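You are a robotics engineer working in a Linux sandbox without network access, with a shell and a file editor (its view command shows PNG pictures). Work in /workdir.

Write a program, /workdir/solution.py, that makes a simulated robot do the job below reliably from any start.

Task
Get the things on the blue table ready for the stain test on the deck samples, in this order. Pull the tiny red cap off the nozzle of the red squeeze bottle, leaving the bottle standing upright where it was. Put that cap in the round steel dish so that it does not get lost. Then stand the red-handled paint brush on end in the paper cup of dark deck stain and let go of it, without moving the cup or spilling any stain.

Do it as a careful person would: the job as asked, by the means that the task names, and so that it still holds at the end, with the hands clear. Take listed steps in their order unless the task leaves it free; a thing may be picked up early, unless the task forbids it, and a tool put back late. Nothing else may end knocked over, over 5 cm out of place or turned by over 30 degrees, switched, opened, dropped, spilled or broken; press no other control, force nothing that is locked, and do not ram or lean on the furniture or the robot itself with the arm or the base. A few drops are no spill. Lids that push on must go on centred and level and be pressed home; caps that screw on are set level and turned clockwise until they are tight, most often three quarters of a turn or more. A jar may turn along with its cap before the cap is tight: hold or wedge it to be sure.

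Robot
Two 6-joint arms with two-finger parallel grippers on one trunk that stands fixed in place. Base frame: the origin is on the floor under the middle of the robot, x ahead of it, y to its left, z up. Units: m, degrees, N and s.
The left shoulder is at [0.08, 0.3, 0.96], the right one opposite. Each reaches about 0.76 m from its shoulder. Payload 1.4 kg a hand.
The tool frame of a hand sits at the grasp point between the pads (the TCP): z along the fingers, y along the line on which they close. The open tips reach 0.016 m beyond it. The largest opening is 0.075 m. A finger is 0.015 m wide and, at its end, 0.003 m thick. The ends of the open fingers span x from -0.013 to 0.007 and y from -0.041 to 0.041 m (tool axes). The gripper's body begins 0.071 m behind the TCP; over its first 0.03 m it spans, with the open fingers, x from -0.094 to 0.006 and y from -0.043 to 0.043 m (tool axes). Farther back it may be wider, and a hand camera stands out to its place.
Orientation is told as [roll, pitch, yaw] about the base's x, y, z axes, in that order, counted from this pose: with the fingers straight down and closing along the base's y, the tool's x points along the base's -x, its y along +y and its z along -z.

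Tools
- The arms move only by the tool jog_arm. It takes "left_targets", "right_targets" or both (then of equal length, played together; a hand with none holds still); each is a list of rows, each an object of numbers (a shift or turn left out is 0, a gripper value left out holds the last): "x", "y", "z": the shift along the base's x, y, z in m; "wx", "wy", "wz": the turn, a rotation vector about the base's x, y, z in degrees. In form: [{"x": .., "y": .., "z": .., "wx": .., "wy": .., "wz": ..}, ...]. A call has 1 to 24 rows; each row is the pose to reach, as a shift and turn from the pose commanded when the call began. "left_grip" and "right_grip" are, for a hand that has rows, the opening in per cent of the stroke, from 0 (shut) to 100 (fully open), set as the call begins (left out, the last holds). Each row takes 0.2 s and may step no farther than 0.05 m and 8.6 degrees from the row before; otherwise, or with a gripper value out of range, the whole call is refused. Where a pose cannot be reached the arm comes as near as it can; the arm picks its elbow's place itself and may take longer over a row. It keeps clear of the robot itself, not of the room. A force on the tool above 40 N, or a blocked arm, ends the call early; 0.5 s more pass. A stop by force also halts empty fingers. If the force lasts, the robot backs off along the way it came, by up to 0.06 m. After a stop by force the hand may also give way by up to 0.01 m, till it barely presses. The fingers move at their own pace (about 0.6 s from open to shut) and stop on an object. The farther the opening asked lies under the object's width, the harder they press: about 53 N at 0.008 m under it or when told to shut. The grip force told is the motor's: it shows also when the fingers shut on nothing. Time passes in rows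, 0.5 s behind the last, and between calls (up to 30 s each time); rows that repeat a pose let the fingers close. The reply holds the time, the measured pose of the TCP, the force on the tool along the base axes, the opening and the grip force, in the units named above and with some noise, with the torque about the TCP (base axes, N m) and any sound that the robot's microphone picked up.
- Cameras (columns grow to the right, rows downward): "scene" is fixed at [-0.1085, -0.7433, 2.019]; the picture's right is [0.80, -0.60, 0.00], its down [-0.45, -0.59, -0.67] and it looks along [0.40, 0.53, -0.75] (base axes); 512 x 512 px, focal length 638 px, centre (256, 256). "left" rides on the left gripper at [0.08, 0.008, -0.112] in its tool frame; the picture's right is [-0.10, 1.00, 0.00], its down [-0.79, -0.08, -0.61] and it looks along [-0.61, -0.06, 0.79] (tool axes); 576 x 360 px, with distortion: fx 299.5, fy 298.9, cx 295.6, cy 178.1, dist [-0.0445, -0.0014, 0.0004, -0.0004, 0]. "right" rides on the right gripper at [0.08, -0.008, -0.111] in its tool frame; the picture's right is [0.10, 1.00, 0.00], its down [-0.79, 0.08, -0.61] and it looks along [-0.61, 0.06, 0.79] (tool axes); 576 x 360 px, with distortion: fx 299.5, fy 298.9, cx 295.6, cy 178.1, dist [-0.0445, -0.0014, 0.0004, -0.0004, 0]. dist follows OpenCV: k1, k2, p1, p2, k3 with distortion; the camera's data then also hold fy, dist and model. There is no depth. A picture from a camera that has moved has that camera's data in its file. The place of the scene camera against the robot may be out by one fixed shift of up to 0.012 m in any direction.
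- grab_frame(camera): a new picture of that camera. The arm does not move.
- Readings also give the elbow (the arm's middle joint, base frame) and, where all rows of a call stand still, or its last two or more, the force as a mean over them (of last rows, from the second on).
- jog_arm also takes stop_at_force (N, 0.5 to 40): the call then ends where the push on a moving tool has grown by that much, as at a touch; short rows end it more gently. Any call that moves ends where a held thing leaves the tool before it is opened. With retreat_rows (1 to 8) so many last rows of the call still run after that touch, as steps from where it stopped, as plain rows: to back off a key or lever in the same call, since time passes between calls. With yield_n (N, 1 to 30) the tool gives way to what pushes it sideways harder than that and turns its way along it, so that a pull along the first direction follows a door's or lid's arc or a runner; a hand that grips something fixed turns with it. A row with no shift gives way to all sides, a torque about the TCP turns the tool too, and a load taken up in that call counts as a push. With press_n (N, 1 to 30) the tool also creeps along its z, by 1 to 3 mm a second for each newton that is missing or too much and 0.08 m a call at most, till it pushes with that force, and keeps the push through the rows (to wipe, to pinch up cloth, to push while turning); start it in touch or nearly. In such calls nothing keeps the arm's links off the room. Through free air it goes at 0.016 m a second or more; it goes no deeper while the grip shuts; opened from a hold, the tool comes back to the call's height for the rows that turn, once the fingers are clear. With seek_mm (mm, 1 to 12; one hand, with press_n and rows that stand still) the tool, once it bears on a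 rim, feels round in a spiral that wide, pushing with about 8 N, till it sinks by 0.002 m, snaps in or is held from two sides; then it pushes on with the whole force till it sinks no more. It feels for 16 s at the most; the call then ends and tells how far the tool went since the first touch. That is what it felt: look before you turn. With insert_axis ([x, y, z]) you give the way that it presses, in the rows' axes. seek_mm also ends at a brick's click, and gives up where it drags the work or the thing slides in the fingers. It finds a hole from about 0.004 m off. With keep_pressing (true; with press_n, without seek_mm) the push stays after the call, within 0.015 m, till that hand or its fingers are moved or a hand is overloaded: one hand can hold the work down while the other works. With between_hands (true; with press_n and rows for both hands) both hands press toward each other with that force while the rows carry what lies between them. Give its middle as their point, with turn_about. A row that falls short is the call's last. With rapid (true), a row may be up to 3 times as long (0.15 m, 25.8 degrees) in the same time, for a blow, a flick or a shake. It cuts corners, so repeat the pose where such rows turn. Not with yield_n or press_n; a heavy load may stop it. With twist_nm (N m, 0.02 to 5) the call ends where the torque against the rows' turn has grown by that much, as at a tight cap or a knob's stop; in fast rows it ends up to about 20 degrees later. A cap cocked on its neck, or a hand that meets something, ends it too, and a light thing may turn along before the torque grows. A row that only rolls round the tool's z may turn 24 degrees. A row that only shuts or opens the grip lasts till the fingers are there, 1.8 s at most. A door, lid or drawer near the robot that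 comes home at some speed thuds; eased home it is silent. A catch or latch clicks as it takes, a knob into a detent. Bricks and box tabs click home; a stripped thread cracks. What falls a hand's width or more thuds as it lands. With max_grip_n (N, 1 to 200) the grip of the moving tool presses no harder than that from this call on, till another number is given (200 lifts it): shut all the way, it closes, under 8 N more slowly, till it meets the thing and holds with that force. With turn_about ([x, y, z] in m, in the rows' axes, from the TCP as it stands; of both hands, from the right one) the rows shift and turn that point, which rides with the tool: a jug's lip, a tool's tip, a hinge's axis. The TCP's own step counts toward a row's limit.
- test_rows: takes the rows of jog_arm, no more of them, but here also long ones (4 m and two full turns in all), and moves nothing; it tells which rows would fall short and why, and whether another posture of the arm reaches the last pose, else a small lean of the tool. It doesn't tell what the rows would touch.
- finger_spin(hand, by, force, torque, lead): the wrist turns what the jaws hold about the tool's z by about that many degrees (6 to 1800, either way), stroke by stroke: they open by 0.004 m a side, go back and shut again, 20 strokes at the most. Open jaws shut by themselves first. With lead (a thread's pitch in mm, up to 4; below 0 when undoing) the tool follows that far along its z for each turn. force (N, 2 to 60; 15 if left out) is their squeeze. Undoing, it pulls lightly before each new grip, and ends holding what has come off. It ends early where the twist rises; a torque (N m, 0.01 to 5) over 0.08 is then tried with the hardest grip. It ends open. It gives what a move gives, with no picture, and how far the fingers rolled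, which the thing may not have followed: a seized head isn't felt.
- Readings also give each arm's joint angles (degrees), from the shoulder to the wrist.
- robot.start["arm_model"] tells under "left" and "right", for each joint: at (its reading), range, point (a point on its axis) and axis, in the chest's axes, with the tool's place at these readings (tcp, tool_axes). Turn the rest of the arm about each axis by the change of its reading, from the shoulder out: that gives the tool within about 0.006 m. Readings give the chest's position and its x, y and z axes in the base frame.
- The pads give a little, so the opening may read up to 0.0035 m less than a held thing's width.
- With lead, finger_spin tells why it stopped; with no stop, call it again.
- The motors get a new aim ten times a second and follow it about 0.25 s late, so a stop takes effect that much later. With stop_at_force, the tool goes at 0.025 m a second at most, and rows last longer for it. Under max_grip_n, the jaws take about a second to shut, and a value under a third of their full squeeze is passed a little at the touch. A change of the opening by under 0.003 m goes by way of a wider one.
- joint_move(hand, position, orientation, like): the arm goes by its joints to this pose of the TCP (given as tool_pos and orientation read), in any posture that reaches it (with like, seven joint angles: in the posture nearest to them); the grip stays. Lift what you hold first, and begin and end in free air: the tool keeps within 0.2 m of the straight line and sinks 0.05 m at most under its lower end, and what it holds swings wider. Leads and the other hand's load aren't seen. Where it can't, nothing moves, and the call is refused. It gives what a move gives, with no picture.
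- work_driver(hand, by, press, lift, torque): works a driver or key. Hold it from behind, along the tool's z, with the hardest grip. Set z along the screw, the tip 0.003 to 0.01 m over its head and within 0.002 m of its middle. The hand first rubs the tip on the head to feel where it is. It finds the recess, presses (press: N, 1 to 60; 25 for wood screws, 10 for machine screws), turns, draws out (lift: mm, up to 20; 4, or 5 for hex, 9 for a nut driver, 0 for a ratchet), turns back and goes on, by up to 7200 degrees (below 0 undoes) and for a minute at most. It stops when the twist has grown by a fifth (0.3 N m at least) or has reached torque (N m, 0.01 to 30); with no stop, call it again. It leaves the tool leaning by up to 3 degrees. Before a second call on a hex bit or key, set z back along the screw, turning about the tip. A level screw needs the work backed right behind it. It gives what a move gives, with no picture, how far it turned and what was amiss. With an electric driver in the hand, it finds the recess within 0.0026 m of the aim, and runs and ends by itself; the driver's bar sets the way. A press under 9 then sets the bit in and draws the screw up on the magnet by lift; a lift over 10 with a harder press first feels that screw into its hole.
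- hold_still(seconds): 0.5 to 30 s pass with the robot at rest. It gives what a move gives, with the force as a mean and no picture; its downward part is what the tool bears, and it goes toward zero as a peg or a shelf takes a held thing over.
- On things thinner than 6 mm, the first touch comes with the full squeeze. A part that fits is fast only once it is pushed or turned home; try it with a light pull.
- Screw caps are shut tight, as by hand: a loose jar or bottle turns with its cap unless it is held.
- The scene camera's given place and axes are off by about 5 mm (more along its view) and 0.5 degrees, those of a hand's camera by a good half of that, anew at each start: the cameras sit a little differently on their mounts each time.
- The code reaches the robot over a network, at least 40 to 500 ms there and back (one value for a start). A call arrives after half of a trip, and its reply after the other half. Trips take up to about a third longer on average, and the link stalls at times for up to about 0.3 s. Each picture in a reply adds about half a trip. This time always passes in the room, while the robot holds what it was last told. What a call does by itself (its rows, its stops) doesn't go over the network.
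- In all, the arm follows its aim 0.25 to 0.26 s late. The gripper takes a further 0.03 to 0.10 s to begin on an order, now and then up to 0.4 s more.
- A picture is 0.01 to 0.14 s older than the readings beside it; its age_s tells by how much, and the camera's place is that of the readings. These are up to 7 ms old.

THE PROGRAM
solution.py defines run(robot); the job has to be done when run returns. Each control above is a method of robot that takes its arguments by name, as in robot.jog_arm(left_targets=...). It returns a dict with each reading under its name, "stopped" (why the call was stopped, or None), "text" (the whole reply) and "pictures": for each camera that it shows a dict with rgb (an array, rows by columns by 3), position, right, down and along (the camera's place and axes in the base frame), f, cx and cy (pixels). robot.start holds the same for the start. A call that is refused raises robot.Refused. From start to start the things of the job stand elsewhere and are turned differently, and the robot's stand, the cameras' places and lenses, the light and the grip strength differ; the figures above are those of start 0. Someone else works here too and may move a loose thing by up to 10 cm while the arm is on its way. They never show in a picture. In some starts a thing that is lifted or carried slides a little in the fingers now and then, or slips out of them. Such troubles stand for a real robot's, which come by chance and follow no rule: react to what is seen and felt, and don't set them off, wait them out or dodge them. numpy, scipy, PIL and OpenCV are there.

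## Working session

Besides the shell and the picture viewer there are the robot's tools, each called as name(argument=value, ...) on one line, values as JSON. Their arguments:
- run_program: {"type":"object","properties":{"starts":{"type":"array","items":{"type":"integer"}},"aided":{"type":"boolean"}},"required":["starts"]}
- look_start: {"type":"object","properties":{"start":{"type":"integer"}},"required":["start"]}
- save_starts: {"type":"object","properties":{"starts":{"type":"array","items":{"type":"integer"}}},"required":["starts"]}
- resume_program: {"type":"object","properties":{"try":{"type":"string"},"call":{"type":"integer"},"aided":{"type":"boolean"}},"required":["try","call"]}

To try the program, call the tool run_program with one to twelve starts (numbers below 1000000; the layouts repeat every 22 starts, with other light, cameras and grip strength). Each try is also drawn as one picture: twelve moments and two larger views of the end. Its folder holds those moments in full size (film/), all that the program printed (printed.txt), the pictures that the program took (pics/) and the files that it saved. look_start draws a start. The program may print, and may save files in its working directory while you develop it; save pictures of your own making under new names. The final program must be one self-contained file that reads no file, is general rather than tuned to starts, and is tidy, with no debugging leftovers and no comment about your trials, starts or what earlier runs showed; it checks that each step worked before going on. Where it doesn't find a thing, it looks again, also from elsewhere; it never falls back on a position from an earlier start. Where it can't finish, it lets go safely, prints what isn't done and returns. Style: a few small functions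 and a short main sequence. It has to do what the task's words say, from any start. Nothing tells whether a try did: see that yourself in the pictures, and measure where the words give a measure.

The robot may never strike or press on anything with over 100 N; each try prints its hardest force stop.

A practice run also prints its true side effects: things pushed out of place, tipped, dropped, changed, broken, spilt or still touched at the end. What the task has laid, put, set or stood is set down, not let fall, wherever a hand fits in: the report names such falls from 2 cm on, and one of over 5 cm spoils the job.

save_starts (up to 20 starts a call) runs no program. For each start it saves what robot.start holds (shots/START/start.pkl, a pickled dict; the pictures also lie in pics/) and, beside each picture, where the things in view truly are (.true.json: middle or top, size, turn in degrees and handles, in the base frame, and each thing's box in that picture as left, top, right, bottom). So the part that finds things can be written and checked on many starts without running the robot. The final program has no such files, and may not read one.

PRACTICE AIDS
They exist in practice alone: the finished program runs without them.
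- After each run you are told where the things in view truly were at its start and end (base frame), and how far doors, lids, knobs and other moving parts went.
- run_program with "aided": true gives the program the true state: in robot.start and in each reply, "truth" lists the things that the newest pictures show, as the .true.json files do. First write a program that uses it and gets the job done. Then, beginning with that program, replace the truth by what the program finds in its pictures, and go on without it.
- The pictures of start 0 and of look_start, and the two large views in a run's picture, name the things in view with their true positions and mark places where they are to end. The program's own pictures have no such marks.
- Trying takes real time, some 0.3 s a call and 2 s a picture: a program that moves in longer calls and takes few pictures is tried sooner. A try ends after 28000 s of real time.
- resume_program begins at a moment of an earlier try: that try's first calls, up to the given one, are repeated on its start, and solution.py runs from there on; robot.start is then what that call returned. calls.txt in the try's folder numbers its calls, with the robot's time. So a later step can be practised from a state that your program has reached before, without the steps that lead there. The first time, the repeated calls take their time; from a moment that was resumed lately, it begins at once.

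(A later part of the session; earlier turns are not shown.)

```bash
cd /workdir && cat src/g_steps.py
```

```text
# ---------------------------------------------------------------- the steps

# heights of the brush's tip: clear of the cup's rim, just over its bottom, and at rest
HOVER, LOW, FLOOR = 0.14, 0.012, 0.007
GENTLY = 15  # newtons of grip on the cap
LEAN = 15 * DEG  # nearly the lean at which the brush comes to rest on the cup's side
WITHDRAW = np.array([-0.08, 0, 0.03])
# what shows of the brush, and the height and lean that it goes to next
DIP_STAGES = [(BRUSH, 0.125, 0), (BRUSH, 0.08, 0), (HANDLE, 0.04, 0), (HANDLE, 0.025, LEAN), (HANDLE, LOW, LEAN)]


def take_hold(arm, thing, thinnest, thickest):
    """Check that the shut fingers have the thing between them."""
    if not thinnest < arm.width < thickest:
        raise Trouble(f"the fingers missed the {thing.name}")
    thing.put(thing.pose(), arm)
    arm.load = thing


def let_go(arm, width, at=None):
    """Open the fingers to that width; if a pose is given, only once the tool has got there."""
    arm.relax()
    if at is not None and norm(place(arm.tool()) - place(at)) > 0.015:
        raise Trouble(f"the {arm.load.name} did not get down to its place")
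    thing, arm.load = arm.load, None
    thing.put(thing.pose())
    arm.grip(width)


def lift(arm):
    """Raise the hand, straight up if it reaches."""
    above = nudge(arm.tool(), HOVER * Z)
    if arm.ik(above, arm.posture(), MARGIN) is None:
        arm.follow([raised(arm.posture(), 14 * DEG)], 0.015)
    else:
        arm.move(above)


def set_down(arm, T, width):
    """Lower the load until the tool is at T, and let go of it."""
    arm.move(nudge(T, 0.012 * Z), within=0.004)
    arm.move(T, pace=0.005, within=0.003)
    let_go(arm, width, T)


def pinch_cap(arm, T):
    """Shut the fingers gently on the cap, clear of the nozzle; its taper tells whether they are low enough."""
    arm.heard = ""
    for drop in (0, 0.003, 0.006):
        if drop:
            arm.grip(NARROW)
        arm.settle(nudge(T, -drop * Z), 0.0015, urge=0.04)
        arm.grip(0, GENTLY)
        if arm.width > 0.006 or "pop" in arm.heard:
            return


def nozzle_height(bench, arm):
    """How high over the fingertips the hand's camera shows the nozzle's tip, even if the bottle has come along."""
    bottle = Thing("bottle", BOTTLE, bench.bottle.pose())
    bottle.spread = [0.008] * 3 + [0.03, 0.03, 0]
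    fit([arm.look()], [bottle], [bottle])
    return (apply(bottle.pose(), NOZZLE_TIP * Z) - place(arm.tool()))[2]


def tug(bench, arm):
    """Pull upward by degrees and see that the bottle stays behind; if it does not, let go."""
    start, parted = arm.tool(), nozzle_height(bench, arm) - 0.003
    try:
        for distance in [0.02] + [0.004] * 16:
            if (place(arm.tool()) - place(start))[2] < 0.006 and not arm.heard.endswith("snap"):
                arm.pull(distance)
    except Trouble:
        if not arm.load:
            raise
    if nozzle_height(bench, arm) > parted:
        arm.relax()
        if nozzle_height(bench, arm) > parted:
            let_go(arm, 0.045)
            raise Trouble("the cap did not come off")
    arm.move(nudge(start, 0.03 * Z), within=0.006)


def cap_on_nozzle(bench, view):
    points = apply(inv(view.camera()) @ bench.bottle.pose(), grid(*[(0.002, 0.002)] * 3) + 0.221 * Z)
    return lookup(view.maps["red"], view.project(points)[None]).mean() > 0.3


def pull_cap(bench):
    bottle = bench.bottle
    bench.require(bottle, bench.dish)
    if bench.cap.holder:
        return
    arm, yaw, pitch = choose(plan_cap(bench), "the cap")
    arm.grip(0.045)
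    bench.travel(arm, arm.ik(cap_approach(bottle, yaw, pitch)[0]))
    view = bench.watch(bottle, arm)[0]
    if bottle.shape is BOTTLE and not cap_on_nozzle(bench, view):
        return bench.travel(arm, PARK)
    for stage, within in ((1, 0.005), (2, 0.004), (3, 0.003)):
        arm.move(cap_approach(bottle, yaw, pitch)[stage], within=within)
        bench.watch(bottle, arm)
    pinch_cap(arm, cap_approach(bottle, yaw, pitch)[3])
    bottle.shape = BOTTLE
    bench.cap.put(bottle.pose() @ pose(NOZZLE_TIP * Z))
    take_hold(arm, bench.cap, 0.004, 0.012)
    tug(bench, arm)
    arm.move(nudge(cap_approach(bottle, yaw, pitch)[2], 0.02 * Z))
    arm.move(cap_approach(bottle, yaw, pitch)[0])
    bench.watch(bottle, arm)


def cap_in_dish(bench, views):
    return any(bench.in_dish(spot) for view in views for spot, _ in red_specks(view, bench.dish_floor()[2]))


def pick_cap(bench, arm, R):
    """Take the cap from the table, whose height has to be felt before one picture can tell where the cap lies."""

    def target(back):
        return standoff(arm, low_over(place(bench.cap.pose()) - 0.004 * Z, R), back)

    arm.grip(NARROW)
    bench.travel(arm, arm.ik(target(0.11)))
    bench.watch(bench.cap, arm)
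    for back in (0.035, 0.01, 0.01, 0.01):
        arm.move(target(back), within=0.002)
        bench.watch(bench.cap, arm)
        arm.feel_table()
        bench.watch(bench.cap, arm)
        if (np.abs(apply(inv(arm.tool()), place(target(0)))) < 0.004).all():
            break
    arm.grip(0, GENTLY)
    take_hold(arm, bench.cap, 0.004, 0.016)
    lift(arm)


def recover_cap(bench, views):
    """Pick the cap up from where the views show it on the table; if they do not, look at the nozzle again."""
    specks = [(spot, bare) for view in views for spot, bare in red_specks(view, TABLE + 0.004)
              if bare > 0.5 and norm(SPOTS[:, :2] - spot[:2], axis=1).min() < 0.05]
    if not specks:
        pull_cap(bench)
        if not bench.cap.holder:
            raise Trouble("the cap was not found")
        return
    spot = max(specks, key=lambda a: sum(bare ** 4 for spot, bare in specks if norm(spot - a[0]) < 0.02))[0]
    bench.cap.put(pose(spot))
    options = [option for arm in bench.arms for option in plan_low(bench, arm, spot, (0, 15, 28, 37, 44))]
    pick_cap(bench, *choose(options, "the cap"))


def put_cap_in_dish(bench):
    bench.require(bench.dish)
    if not bench.cap.holder:
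        views = bench.look_around()
        if cap_in_dish(bench, views):
            return
        recover_cap(bench, views)
    arm, R = choose(plan_dish(bench, bench.cap.holder), "the dish")
    bench.travel(arm, arm.ik(standoff(arm, low_over(bench.dish_floor(), R), 0.11)), 0.025)
    bench.watch(bench.dish, arm)
    set_down(arm, low_over(bench.dish_floor(), R), NARROW)
    arm.move(standoff(arm, arm.tool(), 0.11))
    if not cap_in_dish(bench, bench.watch(bench.dish, arm)):
        raise Trouble("the cap is not seen in the dish")
    bench.travel(arm, PARK)


def pick_brush(bench, arm, tilt, flipped=False, at=NECK):
    """Put the fingers round the brush, looking again as they near it, and lift it."""
    brush = bench.brush

    def target():
        return brush_grasp(brush.pose(), tilt, flipped, at)

    arm.grip(OPENINGS[at])
    bench.travel(arm, arm.ik(standoff(arm, target(), 0.11)))
    bench.watch(brush, arm)
    arm.move(standoff(arm, target(), 0.035), within=0.005)
    bench.watch(brush, arm)
    arm.move(nudge(target(), 0.008 * Z), within=0.003)
    bench.watch(brush, arm)
    arm.move(target(), pace=0.005, within=0.002)
    arm.grip(0)
    take_hold(arm, brush, 0.014, OPENINGS[at] - 0.02)
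    if bench.gaps(apply(brush.pose(), BRUSH.rings.reshape(-1, 3)), 0).min() < PASSING:
        arm.move(choose(plan_clearing(bench, arm), "a place to lift the brush from"), pace=0.008)
    lift(arm)


def lay_down(bench, arm, T):
    bench.travel(arm, arm.ik(standoff(arm, T, 0.11)), 0.025)
    set_down(arm, T, min(arm.width + 0.03, OPEN))
    lift(arm)
    bench.travel(arm, PARK)


def turn_brush(bench, laid, arm, *grasp):
    pick_brush(bench, arm, *grasp)
    lay_down(bench, arm, laid @ inv(bench.brush.local()))
    bench.brush.put(laid)
    bench.require(bench.brush)


def fetch_brush(bench):
    """Pick the brush up for the dip, first laying it down anew if it lies the wrong way for that."""
    bench.require(bench.brush)
    room = most_room(plan_brush(bench, bench.brush.pose()))
    turns = list(plan_turn(bench)) if room < ROOM else []
    if most_room(turns) > room:
        turn_brush(bench, *choose(turns, "the brush"))
    pick_brush(bench, *choose(plan_brush(bench, bench.brush.pose()), "the brush"))


def dip_brush(bench):
    """Lower the held brush into the cup while the other hand's camera and the scene camera watch both."""
    brush, cup, arm = bench.brush, bench.cup, bench.brush.holder
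    watcher = bench.other(arm)
    bench.refresh()
    yaw = choose(plan_dip(bench, arm, brush.local()), "the cup")

    def target(height, lean=0.0):
        return upright(cup, yaw, height, lean) @ inv(brush.local())

    bench.travel(arm, arm.ik(target(HOVER)), 0.025)
    watcher.grip(OPEN)
    lookout = choose(plan_lookout(bench, watcher, yaw), "a view of the cup")
    bench.used_lookouts.append(lookout)
    bench.travel(watcher, lookout)
    for stage, (shape, height, lean) in enumerate(DIP_STAGES):
        views, brush.shape = bench.watch(cup, watcher, arm_moved=stage == 0) + [arm.look()], shape
        seen, brush.shape = bench.locate(brush, views, arm), BRUSH
        if not seen:
            raise Trouble("the brush is not seen over the cup")
        arm.move(target(height, lean), pace=0.008, within=0.002)
    let_go(arm, OPEN, target(LOW, LEAN))
    brush.put(None)
    arm.move(nudge(arm.tool(), turn(yaw * Z) @ WITHDRAW))
    bench.travel(arm, PARK)
    return bench.watch(cup, watcher)


def brush_in_cup(bench, view):
    """Whether the view shows the handle rising from the cup."""
    leans = [upright(bench.cup, yaw * DEG, FLOOR, lean * DEG) for yaw in range(0, 360, 15) for lean in (4, 14, 19, 24)]
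    poses = [T @ pose(R=turn(spin * DEG * Z)) for T in leans for spin in (0, 60, 120)]
    return search(view, HANDLE, poses, grid((0.012, 0.004), (0.012, 0.004), (0, 1)))[0] > 0.6


def stand_brush(bench):
    brush = bench.brush
    if brush.holder and most_room(plan_dip(bench, brush.holder, brush.local())) <= TIGHT:
        put_loads_aside(bench)
    if not brush.holder:
        bench.require(bench.cup)
        if brush.T is None and brush_in_cup(bench, bench.scene.look()):
            return
        fetch_brush(bench)
    if not any(brush_in_cup(bench, view) for view in dip_brush(bench)):
        raise Trouble("the brush is not seen standing in the cup")


def stand_clear(bench):
    """Lift the hands away from the things, and park those that hold nothing."""
    for arm in bench.arms:
        if not arm.load and arm.width < 0.04:
            arm.grip(0.045)
        if bench.room(arm, [arm.posture()]) < 0.03:
            lift(arm)
    for arm in bench.arms:
        if not arm.load and norm(arm.posture() - PARK) > 0.2:
            bench.travel(arm, PARK)


def put_loads_aside(bench):
    for arm in bench.arms:
        if arm.load:
            lay_down(bench, arm, choose(plan_aside(bench, arm), "a free spot"))


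def achieve(bench, step, name, tries):
    """Take a step, standing clear and starting it afresh after any trouble. Returns whether it worked."""
    for tried in range(tries):
        try:
            if tried:
                stand_clear(bench)
            step(bench)
            return True
        except (Trouble, bench.robot.Refused) as trouble:
            print(f"Could not yet {name}: {trouble}.")
    return False


def run(robot):
    bench = Bench(robot)
    steps = [(Bench.survey, "look over the table"), (pull_cap, "pull the cap off the bottle"),
             (put_cap_in_dish, "put the cap in the dish"), (stand_brush, "stand the brush in the cup")]
    while steps and achieve(bench, *steps[0], tries=10):
        steps.pop(0)
    achieve(bench, stand_clear, "clear the hands", tries=2)
    achieve(bench, put_loads_aside, "lay down what is held", tries=2)
    print("Not done: " + ", ".join(name for _, name in steps) + "." if steps else "All done.")
```

```bash
cd /workdir && cat src/f_plans.py src/d_robot.py
```

```text
# ---------------------------------------------------------------- planning

TIGHT, ROOM, AMPLE = 0.002, 0.012, 0.035  # clearances: the least, a good one, and all that is of use
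NECK, FERRULE = 0.15, 0.075  # where the brush may be gripped, counted from its tip
OPENINGS = {NECK: HALF_OPEN, FERRULE: OPEN}


def most_room(options):
    return max((room for room, _, _ in options), default=-1)


def choose(options, what):
    """The best of (room, cost, plan) options: a good clearance comes first, then the room less the cost."""
    options = [((room > ROOM, min(room, AMPLE) - cost), plan) for room, cost, plan in options if room > TIGHT]
    if not options:
        raise Trouble(f"no way to reach {what}")
    return max(options, key=lambda option: option[0])[1]


def leeway(bench, arm, poses, on_the_way=(), ignore=(), opening=HALF_OPEN):
    """The least room that the arm has in these poses and on its way there; little reach to spare counts too."""
    postures = [arm.ik(T, margin=MARGIN) for T in (*poses, *on_the_way)]
    room = bench.room(arm, postures, ignore, opening)
    return min(room, *(0.008 + 1.5 * arm.slack(q) for q in postures[:len(poses)])) if room > 0 else room


def standoff(arm, T, distance):
    """The pose that points at T's place from that far, leaning no more than the arm's reach needs."""
    across = turn(arm.bearing(place(T)) * Z) @ Y
    for lean in range(0, 50, 7):
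        back = nudge(T, rotation=-lean * DEG * across) @ pose(-distance * Z)
        if arm.ik(back, margin=MARGIN) is not None:
            break
    return back


def cap_approach(bottle, yaw, pitch):
    """Tool poses that close in on the cap from the side; the last has it between the fingertips."""
    at = apply(bottle.pose(), 0.222 * Z) - aim(yaw, pitch) @ [0.001, 0, 0.005]
    stages = [(0.16, 30 * DEG), (0.08, 15 * DEG), (0.03, 0), (0, 0)]
    return [pose(at - back * turn(yaw * Z) @ X, aim(yaw, pitch - dip)) for back, dip in stages]


def low_over(point, R):
    """The tool pose with axes R that has the lowest corner of the fingertips at a point, for a low grip."""
    return pose(point - R @ [0, 0, 0.016] + 0.0065 * abs(R[2, 0]) * Z + 0.007 * R[:, 2] * [1, 1, 0], R)


def plan_low(bench, arm, point, pitches, ignore=()):
    """Options for the tool's axes when the fingertips go down to a point that stays in the camera's sight."""
    for off, pitch in itertools.product(range(-80, 81, 20), pitches):
        R = aim(arm.bearing(point) + off * DEG, pitch * DEG)
        T = low_over(point, R)
        sight = bench.gaps(np.linspace(place(T @ arm.lens), point, 12), 0, ignore).min()
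        room = leeway(bench, arm, [T], [standoff(arm, T, 0.11)], ignore, NARROW)
        yield min(room, sight), 1e-4 * (abs(off) + abs(pitch - 20)), (arm, R)


def plan_dish(bench, arm):
    return plan_low(bench, arm, bench.dish_floor(), (0, 10, 20, 30, 40), [bench.dish])


def plan_cap(bench):
    """Options for the arm, its heading and its pitch when it pulls the cap."""
    for arm in bench.arms:
        to_dish = most_room(plan_dish(bench, arm))
        for off, pitch in itertools.product((0, -15, 15, -30, 30), (80, 90, 100, 110)):
            yaw = arm.bearing(place(bench.bottle.pose())) + off * DEG
            poses = cap_approach(bench.bottle, yaw, pitch * DEG)
            room = leeway(bench, arm, poses, [nudge(poses[-1], 0.05 * Z)], [bench.bottle], opening=None)
            yield min(room, to_dish), 1e-4 * (abs(off) + 3 * abs(pitch - 90)), (arm, yaw, pitch * DEG)


def brush_grasp(brush, tilt, flipped=False, at=NECK):
    """The tool pose that grips the lying brush (pose) at a place along it, the fingers tilted toward the bristles."""
    yaw = heading(brush[:3, 2])
    R = aim(yaw + np.pi, tilt) if flipped else aim(yaw, -tilt)
    return low_over(apply(brush, at * Z) * [1, 1, 0] + (TABLE + 0.0005) * Z, R)


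def upright(cup, yaw, height, lean=0.0):
    """Pose of the brush with its tip that high over the middle of the cup, leaning toward yaw about its bristles."""
    R = turn((yaw + np.pi) * Z) @ turn(-lean * Y)
    return pose(apply(cup.pose(), (height + 0.012) * Z) - 0.012 * R[:, 2], R)


def dip_path(cup, yaw, held):
    """Tool poses that lower the brush (at held in the tool frame) into the cup; the last draws the hand back."""
    poses = [upright(cup, yaw, *stage) @ inv(held) for stage in ((HOVER, 0), (LOW, 0), (LOW, LEAN))]
    return poses + [nudge(poses[-1], turn(yaw * Z) @ WITHDRAW)]


def plan_dip(bench, arm, held):
    """Options for the heading in which the arm lowers the brush into the cup."""
    for off in (0, -15, 15, -30, 30):
        yaw = arm.bearing(place(bench.cup.pose())) + off * DEG
        *poses, away = dip_path(bench.cup, yaw, held)
        yield leeway(bench, arm, poses, [away]), 1e-4 * abs(off), yaw


def grasp_room(bench, arm, T, opening=HALF_OPEN):
    q = arm.ik(T, margin=MARGIN)
    if q is None:
        return -1
    return leeway(bench, arm, [T], [standoff(arm, T, 0.11), arm.fk(raised(q, 15 * DEG))], opening=opening)


def plan_brush(bench, brush):
    """Options for the arm and the tilt with which it takes the brush (pose) to stand it in the cup."""
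    for arm, tilt in itertools.product(bench.arms, (0, 7, 14, 24, -7, -14)):
        T = brush_grasp(brush, tilt * DEG)
        room = grasp_room(bench, arm, T)
        if room > 0:
            room = min(room, most_room(plan_dip(bench, arm, inv(T) @ brush)))
            yield room, 2e-4 * abs(tilt - 4) + 0.01 * (arm.side == "left"), (arm, tilt * DEG)


def plan_clearing(bench, arm):
    """Options for a pose a little above the tool's, drawn away from whatever stands close to its load."""
    for shift in grid((0.03, 0.015), (0.03, 0.015), (0, 1)):
        T = nudge(arm.tool(), shift + 0.03 * Z)
        yield bench.room(arm, [arm.ik(T, arm.posture(), MARGIN)]), 0.2 * norm(shift), T


def plan_turn(bench):
    """Options for laying the brush down again where it can be taken with its bristles toward the hand's camera."""

    def room_at(brush, arm, tilt, flipped, at):
        return grasp_room(bench, arm, brush_grasp(brush, tilt, flipped, at), OPENINGS[at])

    grasps = itertools.product(bench.arms, np.array([0, -15, 15, -30, 30, -45, 45]) * DEG, (False, True), OPENINGS)
    grasps = [(room_at(bench.brush.pose(), *grasp), grasp) for grasp in grasps]
    for spot, yaw in itertools.product(grid((0, 1), (0.2, 0.05)) + [0.42, -0.22], (-120, -90, 90, 120)):
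        laid = lying(spot, yaw * DEG)
        free = bench.gaps(apply(laid, np.linspace(0, 0.22, 8)[:, None] * Z), 0.04).min()
        if free > ROOM:
            free = min(free, max([min(room, AMPLE) - cost for room, cost, _ in plan_brush(bench, laid)], default=-1))
        for room, grasp in grasps:
            if room > TIGHT and free > ROOM:
                cost = 0.03 * norm(spot - bench.brush.middle()[:2]) + 0.01 * abs(grasp[1]) + 0.3 * (NECK - grasp[3])
                yield min(room, free, room_at(laid, *grasp)), cost, (laid, *grasp)


def plan_aside(bench, arm):
    """Options for the tool's pose when it lays its load on a free spot of the table."""
    for spot, yaw in itertools.product(grid((0.1, 0.1), (0.3, 0.05)) + [0.47, -0.05], range(0, 360, 45)):
        if arm.load is bench.brush:
            T = lying(spot, yaw * DEG) @ inv(arm.load.local())
            points = apply(lying(spot, yaw * DEG), np.linspace(0, 0.22, 8)[:, None] * Z)
        else:
            points = np.array([[*spot, TABLE + 0.003]])
            T = low_over(points[0], aim(yaw * DEG, 20 * DEG))
        room = min(bench.gaps(points, 0.03).min(), grasp_room(bench, arm, T))
        yield room, 0.01 * norm(spot - place(arm.tool())[:2]), T


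def plan_lookout(bench, arm, yaw):
    """Options for a posture from which the hand's camera watches the dip, a fresh one and one along yaw first."""
    point, dipper = apply(bench.cup.pose(), 0.11 * Z), bench.other(arm)
    swept = np.concatenate([dipper.spheres(dipper.ik(T)) for T in dip_path(bench.cup, yaw, bench.brush.local())])
    for off, pitch, distance in itertools.product(range(-20, 21, 10), (42, 55), (0.33, 0.39, 0.46, 0.54)):
        facing = arm.bearing(point) + off * DEG
        R = aim(facing, pitch * DEG)
        eye = point - distance * R @ turn(-27 * DEG * Y) @ Z
        q = arm.ik(pose(eye - R @ place(arm.lens), R), margin=MARGIN)
        if q is not None:
            sight = bench.gaps(np.linspace(eye, point, 20), 0.02, [bench.cup, bench.dish]).min()
            used = sum(norm(place(arm.fk(q)) - place(arm.fk(old))) < 0.08 for old in bench.used_lookouts)
            cost = 0.015 * abs(facing - yaw) + 0.06 * abs(distance - 0.39) + 0.02 * used
            yield min(bench.room(arm, [q]) - 0.02, apart(arm.spheres(q), swept) - 0.015, sight), cost, q


# ---------------------------------------------------------------- the robot

JOINTS = [0, 1, 3, 4, 5, 6]  # the third reading belongs to no joint
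OPEN, HALF_OPEN, NARROW = 0.075, 0.055, 0.03
FINGER_COVER = [(0, 0.008, 0.008), (-0.008, -0.015, 0.018), (-0.02, -0.05, 0.03)]
FINGER_SPHERES = 2 * len(FINGER_COVER)
HAND_COVER = [(-0.044, 0, -0.11, 0.055), (-0.044, 0, -0.165, 0.05), (0.08, 0, -0.112, 0.026), (0.04, 0, -0.125, 0.02)]
BRUSH_COVER = [(0, y, z) for y in (-0.016, 0, 0.016) for z in (0.012, 0.052, 0.092)] + [(0, 0, 0.185), (0, 0, 0.21)]


class Thing(Part):
    """A shape at a pose, given in the base frame or, while an arm holds it, in that arm's tool frame."""

    def __init__(self, name, shape, T=None, holder=None):
        super().__init__([0] * 6)
        self.name, self.shape = name, shape
        self.put(T, holder)

    def put(self, T, holder=None):
        """Set the pose (base frame, or None if it is not known) and the arm that holds the thing."""
        self.T, self.holder, self.error = inv(holder.tool()) @ T if holder else T, holder, np.zeros(6)
        on_table = [0.01, 0.01, 0, 0, 0, 0.1 * (self.shape is BRUSH)]
        self.spread = [0.004] * 3 + [0.03, 0.1, 0.03] if holder else on_table

    def local(self):
        return self.corrected(self.T)

    def pose(self):
        return self.holder.tool() @ self.local() if self.holder else self.local()

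    def middle(self):
        return apply(self.pose(), self.shape.middle)


class SceneCamera(Part):
    def __init__(self, robot):
        super().__init__([0.007] * 3 + [0.5 * DEG] * 3)
        self.robot = robot

    def camera(self, view):
        return self.corrected(view.T)

    def look(self):
        return View(self.robot.grab_frame(camera="scene")["pictures"]["scene"], self)


class Arm(Part):
    """An arm with its camera. Its error is that of the joint readings; postures are true joint angles."""

    def __init__(self, robot, side):
        super().__init__([2 * DEG] * 6)
        self.robot, self.side, self.load, self.heard = robot, side, None, ""
        model, chest = robot.start["arm_model"][side], np.array(robot.start["chest position"])
        self.rest, self.limits = (np.array(model[key])[JOINTS] * DEG for key in ("at", "range"))
        self.pivots, self.axes = np.array(model["point"])[JOINTS] + chest, unit(np.array(model["axis"])[JOINTS])
        self.rest_tool = pose(model["tcp"] + chest, turn(turn_vector(np.array(model["tool_axes"], float).T)))
        self.read(robot.start)
        self.command = self.fk(self.angles)
        self.lens = inv(self.command) @ View(robot.start["pictures"][side]).T
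        self.mount, self.calibrated = Part([0.003] * 3 + [0.3 * DEG] * 3), False

    def frames(self, q):
        T, frames = np.eye(4), []
        for pivot, axis, angle in zip(self.pivots, self.axes, q - self.rest):
            R = turn(axis * angle)
            T = T @ pose(pivot - R @ pivot, R)
            frames.append(T)
        return np.array(frames)

    def fk(self, q):
        return self.frames(q)[-1] @ self.rest_tool

    def joints(self, frames):
        """The joints' pivots and axes in the base frame."""
        pivots, axes = (np.einsum("nij,nj->ni", frames[:, :3, :3], v) for v in (self.pivots, self.axes))
        return pivots + frames[:, :3, 3], axes

    def step(self, q, T, damping):
        """A damped change of the posture q that brings the tool nearer to T, and how far off it is."""
        frames = self.frames(q)
        now, (pivots, axes) = frames[-1] @ self.rest_tool, self.joints(frames)
        miss = np.concatenate(difference(T, now)) * [1, 1, 1, 0.2, 0.2, 0.2]
        J = np.r_[np.cross(axes, place(now) - pivots).T, 0.2 * axes.T]
        return J.T @ np.linalg.solve(J @ J.T + damping ** 2 * np.eye(6), miss), norm(miss)

    def ik(self, T, q=None, margin=0.0, within=0.0):
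        """The posture near q that puts the tool at T, or within that of it, that far from the joints' stops."""
        if q is None:
            q = np.array([self.swing(place(T)), 20 * DEG, 80 * DEG, 30 * DEG, 90 * DEG, 0])
        for _ in range(30):
            step, miss = self.step(q, T, 0.03 if within else 0.0055)
            if miss < 5e-5:
                return q
            q = np.clip(q + step * min(1, 0.5 / np.abs(step).max()), *(self.limits + [margin, -margin]).T)
        return q if miss < within else None

    def slack(self, q):
        """How much farther the arm could stretch from posture q."""
        shoulder, elbow, wrist = self.joints(self.frames(q))[0][1:4]
        return norm(elbow - shoulder) + norm(wrist - elbow) - norm(wrist - shoulder)

    def overhang(self, q):
        """How far the wrist stands out from the first joint's axis; the tool cannot be steered across that axis."""
        pivots, axes = self.joints(self.frames(q))
        return (pivots[4] - pivots[0]) @ np.cross(axes[1], Z)

    def bearing(self, point):
        return heading(point - self.pivots[0])

    def swing(self, point):
        """The angle of the first joint that points the arm at a point."""
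        return self.bearing(point) * self.axes[0, 2]

    def read(self, reply):
        roll, pitch, yaw = np.array(reply[self.side + "_orientation"]) * DEG
        T = pose(reply[self.side + "_tool_pos"], turn(yaw * Z) @ turn(pitch * Y) @ turn(roll * X) @ aim(0, 0))
        rough = np.array(reply[self.side + "_joint angles"])[JOINTS] * DEG
        fine = self.ik(T, rough, -1)
        self.angles, self.width = rough if fine is None else fine, float(reply[self.side + "_grip_width"])

    def posture(self):
        return self.angles + self.error

    def tool(self):
        return self.fk(self.posture())

    def camera(self, view):
        return self.fk(view.angles + self.error) @ self.mount.corrected(self.lens)

    def fingers(self):
        return [Thing("finger", FINGERS[side], self.tool() @ pose(side * self.width / 2 * Y), self) for side in FINGERS]

    def look(self, hide_fingers=True):
        view = View(self.robot.grab_frame(camera=self.side)["pictures"][self.side], self)
        angles = self.ik(view.T @ inv(self.lens), self.angles, -1)
        view.angles = self.angles = self.angles if angles is None else angles
        view.clear[275:] = 0
        for finger in self.fingers() * hide_fingers:
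            view.hide(apply(inv(self.mount.corrected(self.lens)) @ finger.T, finger.shape.rings.reshape(-1, 3)))
        return view

    def calibrate(self):
        """Find how the camera sits on the hand from the fingers; this needs a light ground behind them."""
        if not self.calibrated:
            view, fingers = self.look(hide_fingers=False), self.fingers()
            self.mount.error = np.zeros(6)
            self.calibrated = fit([view], fingers, [self.mount], 24).min() > 0.55

    def spheres(self, q=None, opening=None):
        """Spheres (x, y, z, radius) that cover the fingers, the hand, its load and the forearm in posture q."""
        frames = self.frames(self.posture() if q is None else q)
        tool, (pivots, _) = frames[-1] @ self.rest_tool, self.joints(frames)
        width = opening or self.width
        hand = [(x, side * width / 2, z, r) for side in (-1, 1) for x, z, r in FINGER_COVER] + HAND_COVER
        if self.load and self.load.shape is BRUSH and not opening:
            hand += [(*point, 0.012) for point in apply(self.load.local(), BRUSH_COVER)]
        hand = np.array(hand)
        return np.r_[np.c_[apply(tool, hand[:, :3]), hand[:, 3]], np.c_[np.linspace(*pivots[2:4], 5), [0.045] * 5]]

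    def jog(self, poses, **options):
        """Send the tool through poses (as the readings give them) from where it reads to be."""
        base = self.fk(self.angles)
        for first in range(0, len(poses), 24):
            batch = poses[first:first + 24]
            steps = [np.concatenate(difference(T, base)) / [1, 1, 1, DEG, DEG, DEG] for T in batch]
            rows = [dict(zip(("x", "y", "z", "wx", "wy", "wz"), step.tolist())) for step in steps]
            reply = self.robot.jog_arm(**{self.side + "_targets": rows}, **options)
            self.read(reply)
            base, self.heard = batch[-1], self.heard + (reply.get("heard") or "")
            ordered = nudge(self.command, steps[-1][:3], DEG * steps[-1][3:])
            self.command = self.fk(self.angles) if reply["stopped"] or "out of reach" in reply["text"] else ordered
            if self.load and (self.width < 0.004 or "left the tool" in (reply["stopped"] or "")):
                lost, self.load = self.load, None
                lost.put(None)
                raise Trouble(f"the {lost.name} slipped out of the fingers")
            if reply["stopped"]:
                raise Trouble(f"the {self.side} arm was stopped: {reply['stopped']}")

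    def follow(self, postures, pace=0.04):
        """Go through the postures by the joints, by about pace metres a row."""
        poses = []
        for a, b in zip([self.posture()] + postures, postures):
            fine = [self.fk(q - self.error) for q in np.linspace(a, b, 9)]
            length = 8 * max(max(norm(shift), 0.3 * norm(swing)) for shift, swing in map(difference, fine[1:], fine))
            poses += [self.fk(q - self.error) for q in np.linspace(a, b, int(length / pace) + 2)[1:]]
        self.jog(poses)

    def move(self, T, pace=0.015, within=None):
        """Go straight to T and, if a tolerance is given, settle there."""
        now, postures = self.tool(), [self.posture()]
        shift, rotation = difference(T, now)
        if not within or norm(shift) > 0.006:
            for share in np.linspace(0, 1, int(norm(shift) / 0.04) + 2)[1:]:
                postures.append(self.ik(nudge(now, share * shift, share * rotation), postures[-1], -3 * DEG, 0.008))
                if postures[-1] is None:
                    raise Trouble(f"the {self.side} arm does not reach")
            self.follow(postures[1:], pace)
        if within:
            self.settle(T, within)

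    def settle(self, T, within, urge=0.02):
        """The joints stop short on their friction: urge them on, but not so far as to lean on anything."""
        urged = np.zeros(3)
        for _ in range(8):
            goal = self.posture() + self.step(self.posture(), T, 0.1)[0]
            shift = place(self.fk(goal)) - place(self.tool())
            if norm(shift) < within or norm(urged) > urge:
                return
            urged += shift
            self.follow([goal], 0.01)

    def pull(self, distance):
        """Run the command upward, shared among the joints so that the force on the tool is straight up."""
        pivots, axes = self.joints(self.frames(self.posture()))
        levers = np.cross(axes, place(self.tool()) - pivots)[:, 2]
        self.follow([self.posture() + distance * levers / (levers @ levers)], 0.01)

    def feel_table(self):
        """Set the fingertips lightly on the table, and correct the arm's error by the height at which they stop."""
        self.jog([self.fk(self.angles)] * 20, press_n=2)
        self.command = self.fk(self.angles)
        lowest = min(apply(finger.pose(), finger.shape.rings)[..., 2].min() for finger in self.fingers())
        self.error = self.error + self.step(self.posture(), nudge(self.tool(), (TABLE - lowest) * Z), 0.01)[0]

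    def relax(self):
        """Bring the command back to the tool if it has run ahead, so that the arm neither presses nor pulls."""
        now = self.fk(self.angles)
        shift, rotation = difference(now, self.command)
        if norm(shift) > 0.01:
            self.jog([nudge(now, share * shift, share * rotation) for share in np.linspace(0, 1, 7)[1:]])

    def grip(self, width, force=200):
        rows = [self.fk(self.angles)] * (4 if force == 200 else 8)
        self.jog(rows, max_grip_n=force, **{self.side + "_grip": 100 * width / OPEN})
```

```bash
cd /workdir && cat src/a_geom.py src/b_shapes.py src/c_vision.py
```

```text
"""Uncap the squeeze bottle, put the cap in the dish, stand the brush in the cup of stain.

The arms' readings are off by several degrees, so every grasp and every placement is steered by
fitting the outlines of the known things to the camera pictures. Poses are 4x4 matrices.
"""
import itertools

import cv2
import numpy as np
from numpy.linalg import inv, norm
from scipy.optimize import least_squares

TABLE = 0.9
X, Y, Z = np.eye(3)
DEG = np.pi / 180


class Trouble(Exception):
    """A step did not go as planned."""


# ---------------------------------------------------------------- geometry

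def turn(vector):
    return cv2.Rodrigues(np.asarray(vector, float))[0]


def turn_vector(R):
    return cv2.Rodrigues(np.ascontiguousarray(R))[0].ravel()


def pose(p=(0, 0, 0), R=np.eye(3)):
    T = np.eye(4)
    T[:3, :3], T[:3, 3] = R, p
    return T


def apply(T, points):
    return np.asarray(points) @ T[:3, :3].T + T[:3, 3]


def nudge(T, shift=(0, 0, 0), rotation=(0, 0, 0), about=None):
    """T turned about a point (its own origin by default) and shifted, both in base axes."""
    about = T[:3, 3] if about is None else about
    R = turn(rotation)
    return pose(about + R @ (T[:3, 3] - about) + shift, R @ T[:3, :3])


def difference(T, start):
    """The shift and the rotation (base axes) that lead from the pose start to T."""
    return T[:3, 3] - start[:3, 3], turn_vector(T[:3, :3] @ start[:3, :3].T)


def unit(v):
    return v / np.maximum(norm(v, axis=-1, keepdims=True), 1e-9)


def place(T):
    return T[:3, 3]


def heading(v):
    return np.arctan2(v[1], v[0])


def aim(yaw, pitch):
    """Tool axes with the fingers raised from straight down by pitch, toward the heading yaw."""
    return turn(yaw * Z) @ turn(-pitch * Y) @ np.diag([-1.0, 1, -1])


# ---------------------------------------------------------------- the things

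class Shape:
    """Rings of points stacked along z (m), the colour of each stretch, and a ring where the colour changes."""

    def __init__(self, rings, colours, seam=None):
        fine, self.colours = [rings[0]], []
        for low, high, colour in zip(rings, rings[1:], colours):
            steps = int(abs(high[0, 2] - low[0, 2]) / 0.008) + 1
            fine += list(np.linspace(low, high, steps + 1)[1:])
            self.colours += [colour] * steps
        self.rings = np.array(fine)
        self.middle = self.rings.mean((0, 1))
        self.radius, self.height = self.rings[..., 1].max(), self.rings[..., 2].max()
        self.seam = seam and self.colours.index(seam)


def oval_shape(rows, squareness=2, seam=None):
    """Rows of z, half width (y) and half thickness (x) in mm, and the colour from there on."""
    angle = np.arange(40) * np.pi / 20
    c, s = (np.sign(v) * np.abs(v) ** (2 / squareness) for v in (np.cos(angle), np.sin(angle)))
    rings = [np.stack([thick * c, wide * s, z + 0 * c], -1) / 1000 for z, wide, thick, _ in rows]
    return Shape(rings, [row[3] for row in rows], seam)


def round_shape(profile, colour):
    return oval_shape([(z, r, r, colour) for z, r in profile])


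def finger_shape(side):
    sections = [(16, 5.8, -7, 2.8), (-15.4, 9, -28.9, 5.7), (-45, 9, -47.8, 18)]
    rings = [np.array([[low, 0, z], [high, 0, z], [low, side * thick, z], [high, side * 2.8, z]]) / 1000
             for z, low, high, thick in sections]
    return Shape(rings, ["dull"] * 2)


FINGERS = {side: finger_shape(side) for side in (-1, 1)}
BOTTLE_PROFILE = [(0, 24.5), (4, 28.5), (162, 28.5), (165.6, 28.1), (171, 23.8), (174, 20), (174.1, 21.5),
                  (188.5, 21.3), (189.5, 20.7), (189.6, 7.2), (213.1, 2.4)]
CAP_PROFILE = [(0, 4.3), (1.9, 4.3), (2, 4), (11.4, 3.2)]
NOZZLE_TIP = BOTTLE_PROFILE[-1][0] / 1000
BOTTLE = round_shape(BOTTLE_PROFILE, "red")
CAPPED_BOTTLE = round_shape(BOTTLE_PROFILE + [(213.2 + z, r) for z, r in CAP_PROFILE], "red")
CAP = round_shape(CAP_PROFILE, "red")
DISH = round_shape([(39.6, 75), (41.6, 75)], "warm")
CUP = round_shape([(0, 30.5), (107.5, 43.3), (108.5, 45.2), (111.5, 45.2)], "warm")
HEAD_PROFILE = [(0, 25, 5, "dark"), (5, 26.5, 7.5, "dark"), (58, 26, 9, "warm")]
HANDLE_PROFILE = [(z, wide, thick, "red") for z, wide, thick in [
    (92.6, 25.9, 8), (93, 23.5, 6.6), (105, 21.8, 6), (112, 19.5, 6), (124, 13.9, 5.8), (132, 11.1, 5.4),
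    (142, 10, 5.3), (154, 11.2, 5.4), (180, 15.1, 6.1), (192, 15.5, 6), (207, 14, 5.8), (214, 12.1, 5.4),
    (219, 7.7, 4.1), (222, 1.9, 1.7)]]
BRUSH = oval_shape(HEAD_PROFILE + HANDLE_PROFILE, 4, seam="red")
HANDLE = oval_shape(HANDLE_PROFILE, 4)


def standing(xy):
    return pose([xy[0], xy[1], TABLE])


def lying(xy, yaw):
    """Pose of the brush flat on the table, its middle at xy and its bristles toward yaw."""
    R = turn(yaw * Z) @ turn(-90 * DEG * Y)
    return pose(np.array([xy[0], xy[1], TABLE + 0.008]) - 0.111 * R[:, 2], R)


# ---------------------------------------------------------------- seeing

def ramp(values, low, high):
    return np.clip((values - low) / (high - low), 0, 1)


class Part:
    """Something whose pose has an error for the fits to find; spread is how large that may be."""

    def __init__(self, spread):
        self.error, self.spread = np.zeros(6), np.array(spread, float)

    def corrected(self, T):
        return nudge(T, self.error[:3], self.error[3:])


class View(Part):
    """An undistorted picture with its colour maps, taken by an eye (the scene camera or an arm)."""

    def __init__(self, picture, eye=None):
        super().__init__([0.0007] * 3 + [0.1 * DEG] * 3)
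        self.eye = eye
        self.T = pose(picture["position"], np.array([picture[k] for k in ("right", "down", "along")]).T)
        self.f = np.array([picture["f"], picture.get("fy", picture["f"])])
        self.centre = np.array([picture["cx"], picture["cy"]])
        self.rgb = np.asarray(picture["rgb"], np.float32)
        if "dist" in picture:
            K = np.array([[self.f[0], 0, self.centre[0]], [0, self.f[1], self.centre[1]], [0, 0, 1]])
            self.rgb = cv2.undistort(self.rgb, K, np.array(picture["dist"], float))
        self.size = np.array(self.rgb.shape[1::-1])
        self.clear = np.pad(np.ones(self.size[::-1] - 6, np.uint8), 3)
        smooth = cv2.GaussianBlur(self.rgb, (0, 0), 0.6)
        self.tone = np.sqrt(smooth / 255)
        r, g, b = smooth.transpose(2, 0, 1)
        red = ramp((r - g - np.abs(g - b)) / (r + 20), 0.1, 0.4)
        warm = ramp((r - b) / (r + b + 20), -0.25, 0) * (1 - red)
        self.maps = {"red": red, "warm": warm, "dark": warm * (1 - ramp(r, 110, 190)),
                     "dull": 1 - ramp(np.abs(r - b), 25, 70)}

    def camera(self):
        return self.corrected(self.eye.camera(self))

    def project(self, points):
        """Pixels of points given in the camera's frame."""
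        return points[..., :2] / np.maximum(points[..., 2:], 0.01) * self.f + self.centre

    def hide(self, points):
        """Leave out the part of the picture that these points (camera frame) enclose."""
        hull = cv2.convexHull(np.rint(self.project(points)).astype(np.int32))
        cv2.fillConvexPoly(self.clear, hull, 0)

    def shows(self, pixels):
        at = np.clip(np.rint(pixels), 0, self.size - 1).astype(int)
        return self.clear[at[..., 1], at[..., 0]] > 0

    def sample(self, colours, pixels):
        """For each row of pixels, how much they look like that row's colour."""
        values = np.zeros(pixels.shape[:-1])
        for colour in set(colours):
            rows = colours == colour
            values[rows] = lookup(self.maps[colour], pixels[rows])
        return values

    def edge(self, colours, inner, outer):
        """How much these pairs of pixels look like the inside and outside of a thing of that colour."""
        step = norm(lookup(self.tone, inner) - lookup(self.tone, outer), axis=-1)
        return self.sample(colours, inner) * (1 - 0.6 * self.sample(colours, outer)) * step / (step + 0.08) * 1.3


def lookup(image, pixels):
    if not pixels.size:
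        return np.zeros(pixels.shape[:-1] + image.shape[2:])
    return cv2.remap(image, pixels.astype(np.float32), None, cv2.INTER_LINEAR, borderMode=cv2.BORDER_REPLICATE)


def outline(view, shape, T):
    """Edge points (own frame), their outward normals, lengths and colours for a shape at T (camera frame)."""
    seen = apply(T, shape.rings)
    pixels = np.clip(view.project(seen), -3000, 3000).astype(np.float32)
    covered = np.zeros((1024, 1024), np.uint8)
    origin = np.maximum(pixels.min((0, 1)), -100) - 4
    zoom = 1000 / max((np.minimum(pixels.max((0, 1)), view.size + 100) - origin).max() + 4, 100)
    starts, ends, colours = [], [], []
    for i, colour in enumerate(shape.colours):
        if seen[i:i + 2, :, 2].min() > 0.03:
            flat = pixels[i:i + 2].reshape(-1, 2)
            hull = cv2.convexHull(flat, returnPoints=False).ravel()
            cv2.fillConvexPoly(covered, np.rint((flat[hull] - origin) * zoom).astype(np.int32), 1)
            corners = shape.rings[i:i + 2].reshape(-1, 3)[hull]
            starts += list(corners)
            ends += list(np.roll(corners, -1, 0))
            colours += [colour] * len(hull)
    count = len(starts)
    if shape.seam:
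        ring = seen[shape.seam]
        facing = (unit(ring - ring.mean(0)) * unit(ring)).sum(1) < -0.1
        corners = shape.rings[shape.seam]
        starts += list(np.roll(corners, -1, 0)[facing])
        ends += list(corners[facing])
        colours += [shape.colours[shape.seam]] * facing.sum()
    starts, ends = np.reshape(starts, (-1, 3)), np.reshape(ends, (-1, 3))
    points = (starts + ends) / 2
    along = view.project(apply(T, ends)) - view.project(apply(T, starts))
    normals = unit(along[:, ::-1] * [1, -1])
    at = np.clip(np.rint((view.project(apply(T, points)) - origin) * zoom + 2 * normals), 0, 1023).astype(int)
    keep = (covered[at[:, 1], at[:, 0]] == 0) | (np.arange(len(points)) >= count)
    return points[keep], normals[keep], norm(along, axis=1)[keep], np.array(colours)[keep]


def enough(lengths):
    """The length of outline (pixels) that has to be in view to tell a thing by."""
    return max(min(0.7 * lengths.sum(), 300), 1)


def match_edges(view, shape, T, reach):
    """Where the picture has the shape's edges: points, normals, found pixels, weights, share found."""
    points, normals, lengths, colours = outline(view, shape, T)
    pixels, needed = view.project(apply(T, points)), enough(lengths)
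    keep = view.shows(pixels + 4 * normals) & view.shows(pixels - 4 * normals)
    points, normals, lengths, colours, pixels = (a[keep] for a in (points, normals, lengths, colours, pixels))
    steps = np.arange(-reach - 2, reach + 2.1, 0.5)
    lines = pixels[:, None] + steps[:, None] * normals[:, None]
    drop = view.edge(colours, lines[:, :-8], lines[:, 8:])
    best = (drop * (1 - 0.4 * (steps[4:-4] / reach) ** 2)).argmax(1)
    rows = np.arange(len(points))
    window = best[:, None] + np.arange(9)
    rgb = lookup(view.rgb, lines[rows[:, None], window])
    slope = np.maximum((np.diff(rgb, axis=1) * (rgb[:, -1:] - rgb[:, :1])).sum(-1), 0) ** 2 + 1e-6
    offset = (slope * (steps[window[:, 1:]] - 0.25)).sum(1) / slope.sum(1)
    strength = ramp(drop[rows, best], 0.2, 0.5)
    share = (strength * lengths * (np.abs(offset) < 1.6)).sum() / max(lengths.sum(), needed)
    return points, normals, pixels + offset[:, None] * normals, np.sqrt(strength * np.minimum(lengths, 12) / 4), share


def scan(view, shape, T, shifts):
    """How well the shape's outline fits the picture at T moved by each of the shifts (camera frame)."""
    points, normals, lengths, colours = outline(view, shape, T)
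    near = (np.abs(view.project(apply(T, points)) - view.size / 2) < view.size / 2 + 30).all(1)
    needed, lengths = enough(lengths), lengths * near
    if lengths.sum() < 20:
        return np.zeros(len(shifts))
    picks = np.searchsorted(np.cumsum(lengths), (np.arange(70) + 0.5) / 70 * lengths.sum())
    seen = apply(T, points[picks])[:, None] + shifts
    pixels = view.project(seen)
    margin = normals[picks, None] * np.clip(0.004 * view.f[0] / np.maximum(seen[..., 2:], 0.01), 2, 10)
    visible = view.shows(pixels)
    edges = view.edge(colours[picks], pixels - margin, pixels + margin)
    return (edges * visible).sum(0) / np.maximum(visible.sum(0), 70 * needed / lengths.sum())


def search(view, shape, poses, spots):
    """The best of the poses, moved to the best of the spots, and its score."""
    to_camera = inv(view.camera())
    picks = np.linspace(0, len(shape.colours) - 1, 8).astype(int)
    best = 0, None
    for T in poses:
        axis = apply(T, shape.rings[picks].mean(1))
        pixels = view.project(apply(to_camera, axis[:, None] + spots))
        visible = view.shows(pixels)
        match = (view.sample(np.array(shape.colours)[picks], pixels) * visible).sum(0)
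        likely = spots[match > 0.55 * np.maximum(visible.sum(0), 1)]
        tiles = np.floor(likely[:, :2] / 0.06) @ [1, 100]
        for tile in set(tiles):
            group = likely[tiles == tile]
            middle = group.mean(0)
            scores = scan(view, shape, to_camera @ nudge(T, middle), (group - middle) @ to_camera[:3, :3].T)
            if scores.max() > best[0]:
                best = scores.max(), nudge(T, group[scores.argmax()])
    return best


def red_specks(view, height):
    """Places at that height where the view shows something as red and as small as the cap.

    Each comes with the share of its surroundings that is bare table.
    """
    count, labels, stats, centres = cv2.connectedComponentsWithStats((view.maps["red"] > 0.4) * view.clear)
    camera, angles = view.camera(), np.arange(0, 360, 15) * DEG
    circle = np.c_[np.cos(angles), np.sin(angles)]
    specks = []
    for i in range(1, count):
        ray = camera[:3, :3] @ np.r_[(centres[i] - view.centre) / view.f, 1]
        depth = (height - camera[2, 3]) / min(ray[2], -1e-6)
        if stats[i, 4] > 5 and 30e-6 < stats[i, 4] * depth ** 2 / view.f.prod() / norm(ray) < 220e-6:
            r, g, b = view.rgb[labels == i].T
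            around = lookup(view.rgb, centres[i] + 0.016 / depth * view.f * circle[None])[0]
            if ((r - np.maximum(g, b)) / (r + 10)).max() > 0.48:
                specks.append((place(camera) + depth * ray, (around[:, 2] > 1.2 * around[:, 0]).mean()))
    return specks


def grid(*spans):
    """All combinations of the values from -half to half in the given steps, one (half, step) an axis."""
    axes = [np.arange(-round(half / step), round(half / step) + 1) * step for half, step in spans]
    return np.array(list(itertools.product(*axes)))


def align(view, things, slack):
    """The things' poses in the camera's frame, swung together by up to slack pixels to suit the picture."""
    swings = grid((slack, 2), (slack, 2), (0, 1)) / view.f[0]
    poses = [inv(view.camera()) @ thing.pose() for thing in things]
    scores = sum(scan(view, thing.shape, T, np.cross(swings, apply(T, thing.shape.middle))) ** 2
                 for thing, T in zip(things, poses))
    swing = swings[(scores * (1 - 0.2 * (norm(swings, axis=1) * view.f[0] / slack) ** 2)).argmax()]
    return [pose(R=turn(swing)) @ T for T in poses]


def fit(views, things, parts, slack=12):
    """Change the errors of the parts, each within about its spread, till the things' outlines suit the views.

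    Returns, for each view and thing, the share of the outline that the picture bears out.
    """
    before = np.array([part.error for part in parts])
    spread = np.array([part.spread for part in parts], float)
    pairs = list(itertools.product(views, things))

    def poses():
        return [A @ B for A, B in itertools.product([inv(v.camera()) for v in views], [t.pose() for t in things])]

    def match(starts, reach):
        return [match_edges(view, thing.shape, T, reach) for (view, thing), T in zip(pairs, starts)]

    def misfit(x, matches, scale):
        change = np.zeros(spread.shape)
        change[spread > 0] = x
        for part, error in zip(parts, before + change * spread):
            part.error = error
        rows = [x]
        for (view, _), T, (points, normals, found, weights, _) in zip(pairs, poses(), matches):
            miss = ((view.project(apply(T, points)) - found) * normals).sum(1)
            rows.append(weights * np.sign(miss) * scale * np.sqrt(np.log1p((miss / scale) ** 2)))
        return np.concatenate(rows)

    x = np.zeros((spread > 0).sum())
    starts = [T for view in views for T in align(view, things, slack)]
    for reach in (8, 6, 4, 3, 2):
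        x = least_squares(misfit, x, args=(match(starts, reach), reach / 3), method="lm", max_nfev=8 * len(x)).x
        misfit(x, [], 1)
        starts = poses()
    return np.reshape([m[4] for m in match(starts, 2)], (len(views), len(things)))
```

```bash
cd /workdir && cat dev/build.sh; cat dev/t212.py; ls runs | tail -15; ls runs/100_start212 runs/100_start212/pics | head -120; cat runs/100_start212/printed.txt
```

```text
cd /workdir; cat src/*.py > solution.py; [ "$1" = final ] || cat dev/debug.py >> solution.py; python3 -m py_compile solution.py; wc -l solution.py
exec(open('/workdir/dev/load.py').read())
class Rb:
    def __init__(s,k): s.start=start(k)
for k in (14,7,12,21):
    b=Bench(Rb(k)); tr=truth(k)
    for t in b.things: t.put(tr.get(t.name,standing((.63,-.225))))
    for a in b.arms: a.angles=PARK.copy()
    w,arm=b.arms; held0=inv(brush_grasp(b.brush.pose(),4*DEG))@b.brush.pose(); yaw=choose(plan_dip(b,arm,held0),'')
    arm.angles=arm.ik(upright(b.cup,yaw,HOVER+.03)@inv(held0)); arm.width=.024; arm.load=b.brush; row=[]
    for sw in range(-60,61,15):
        held=pose(R=turn(sw*DEG*Y))@held0; b.brush.put(arm.tool()@held,arm)
        row.append('%d:%.0f/%.0f'%(sw,1000*most_room(plan_dip(b,arm,held)),1000*most_room(plan_aside(b,arm))))
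    print(k,' '.join(row))
099_start186
099_start189
099_start205
100_start208
100_start209
100_start210
100_start211
100_start212
100_start213
100_start214
100_start215
100_start216
100_start217
100_start218
100_start219
runs/100_start212:
calls.txt
film
film.png
pics
printed.txt
solution.py

runs/100_start212/pics:
000_left.json
000_left.png
000_right.json
000_right.png
000_scene.json
000_scene.png
004_scene.json
004_scene.png
006_left.json
006_left.png
007_left.json
007_left.png
010_left.json
010_left.png
011_left.json
011_left.png
013_left.json
013_left.png
014_left.json
014_left.png
018_right.json
018_right.png
019_right.json
019_right.png
022_right.json
022_right.png
024_right.json
024_right.png
027_scene.json
027_scene.png
031_right.json
031_right.png
032_scene.json
032_scene.png
034_right.json
034_right.png
035_scene.json
035_scene.png
037_right.json
037_right.png
038_scene.json
038_scene.png
042_right.json
042_right.png
043_scene.json
043_scene.png
049_right.json
049_right.png
052_right.json
052_right.png
058_right.json
058_right.png
059_scene.json
059_scene.png
060_scene.json
060_scene.png
062_right.json
062_right.png
063_scene.json
063_scene.png
071_right.json
071_right.png
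072_scene.json
072_scene.png
076_scene.json
076_scene.png
077_scene.json
077_scene.png
081_right.json
081_right.png
082_scene.json
082_scene.png
084_right.json
084_right.png
085_scene.json
085_scene.png
087_right.json
087_right.png
088_scene.json
088_scene.png
112_scene.json
112_scene.png
115_right.json
115_right.png
116_scene.json
116_scene.png
118_right.json
118_right.png
119_scene.json
119_scene.png
121_right.json
121_right.png
122_scene.json
122_scene.png
127_scene.json
127_scene.png
134_left.json
134_left.png
135_scene.json
135_scene.png
136_right.json
136_right.png
140_left.json
140_left.png
141_scene.json
141_scene.png
142_right.json
142_right.png
146_left.json
146_left.png
147_scene.json
Could not yet stand the brush in the cup: the brush is not seen over the cup.
Could not yet stand the brush in the cup: no way to reach a free spot.
Could not yet stand the brush in the cup: no way to reach a free spot.
Could not yet stand the brush in the cup: no way to reach a free spot.
Could not yet stand the brush in the cup: no way to reach a free spot.
Could not yet stand the brush in the cup: no way to reach a free spot.
Could not yet stand the brush in the cup: no way to reach a free spot.
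Could not yet stand the brush in the cup: no way to reach a free spot.
Could not yet stand the brush in the cup: no way to reach a free spot.
Could not yet stand the brush in the cup: no way to reach a free spot.
Could not yet lay down what is held: no way to reach a free spot.
Could not yet lay down what is held: no way to reach a free spot.
Not done: stand the brush in the cup.
```

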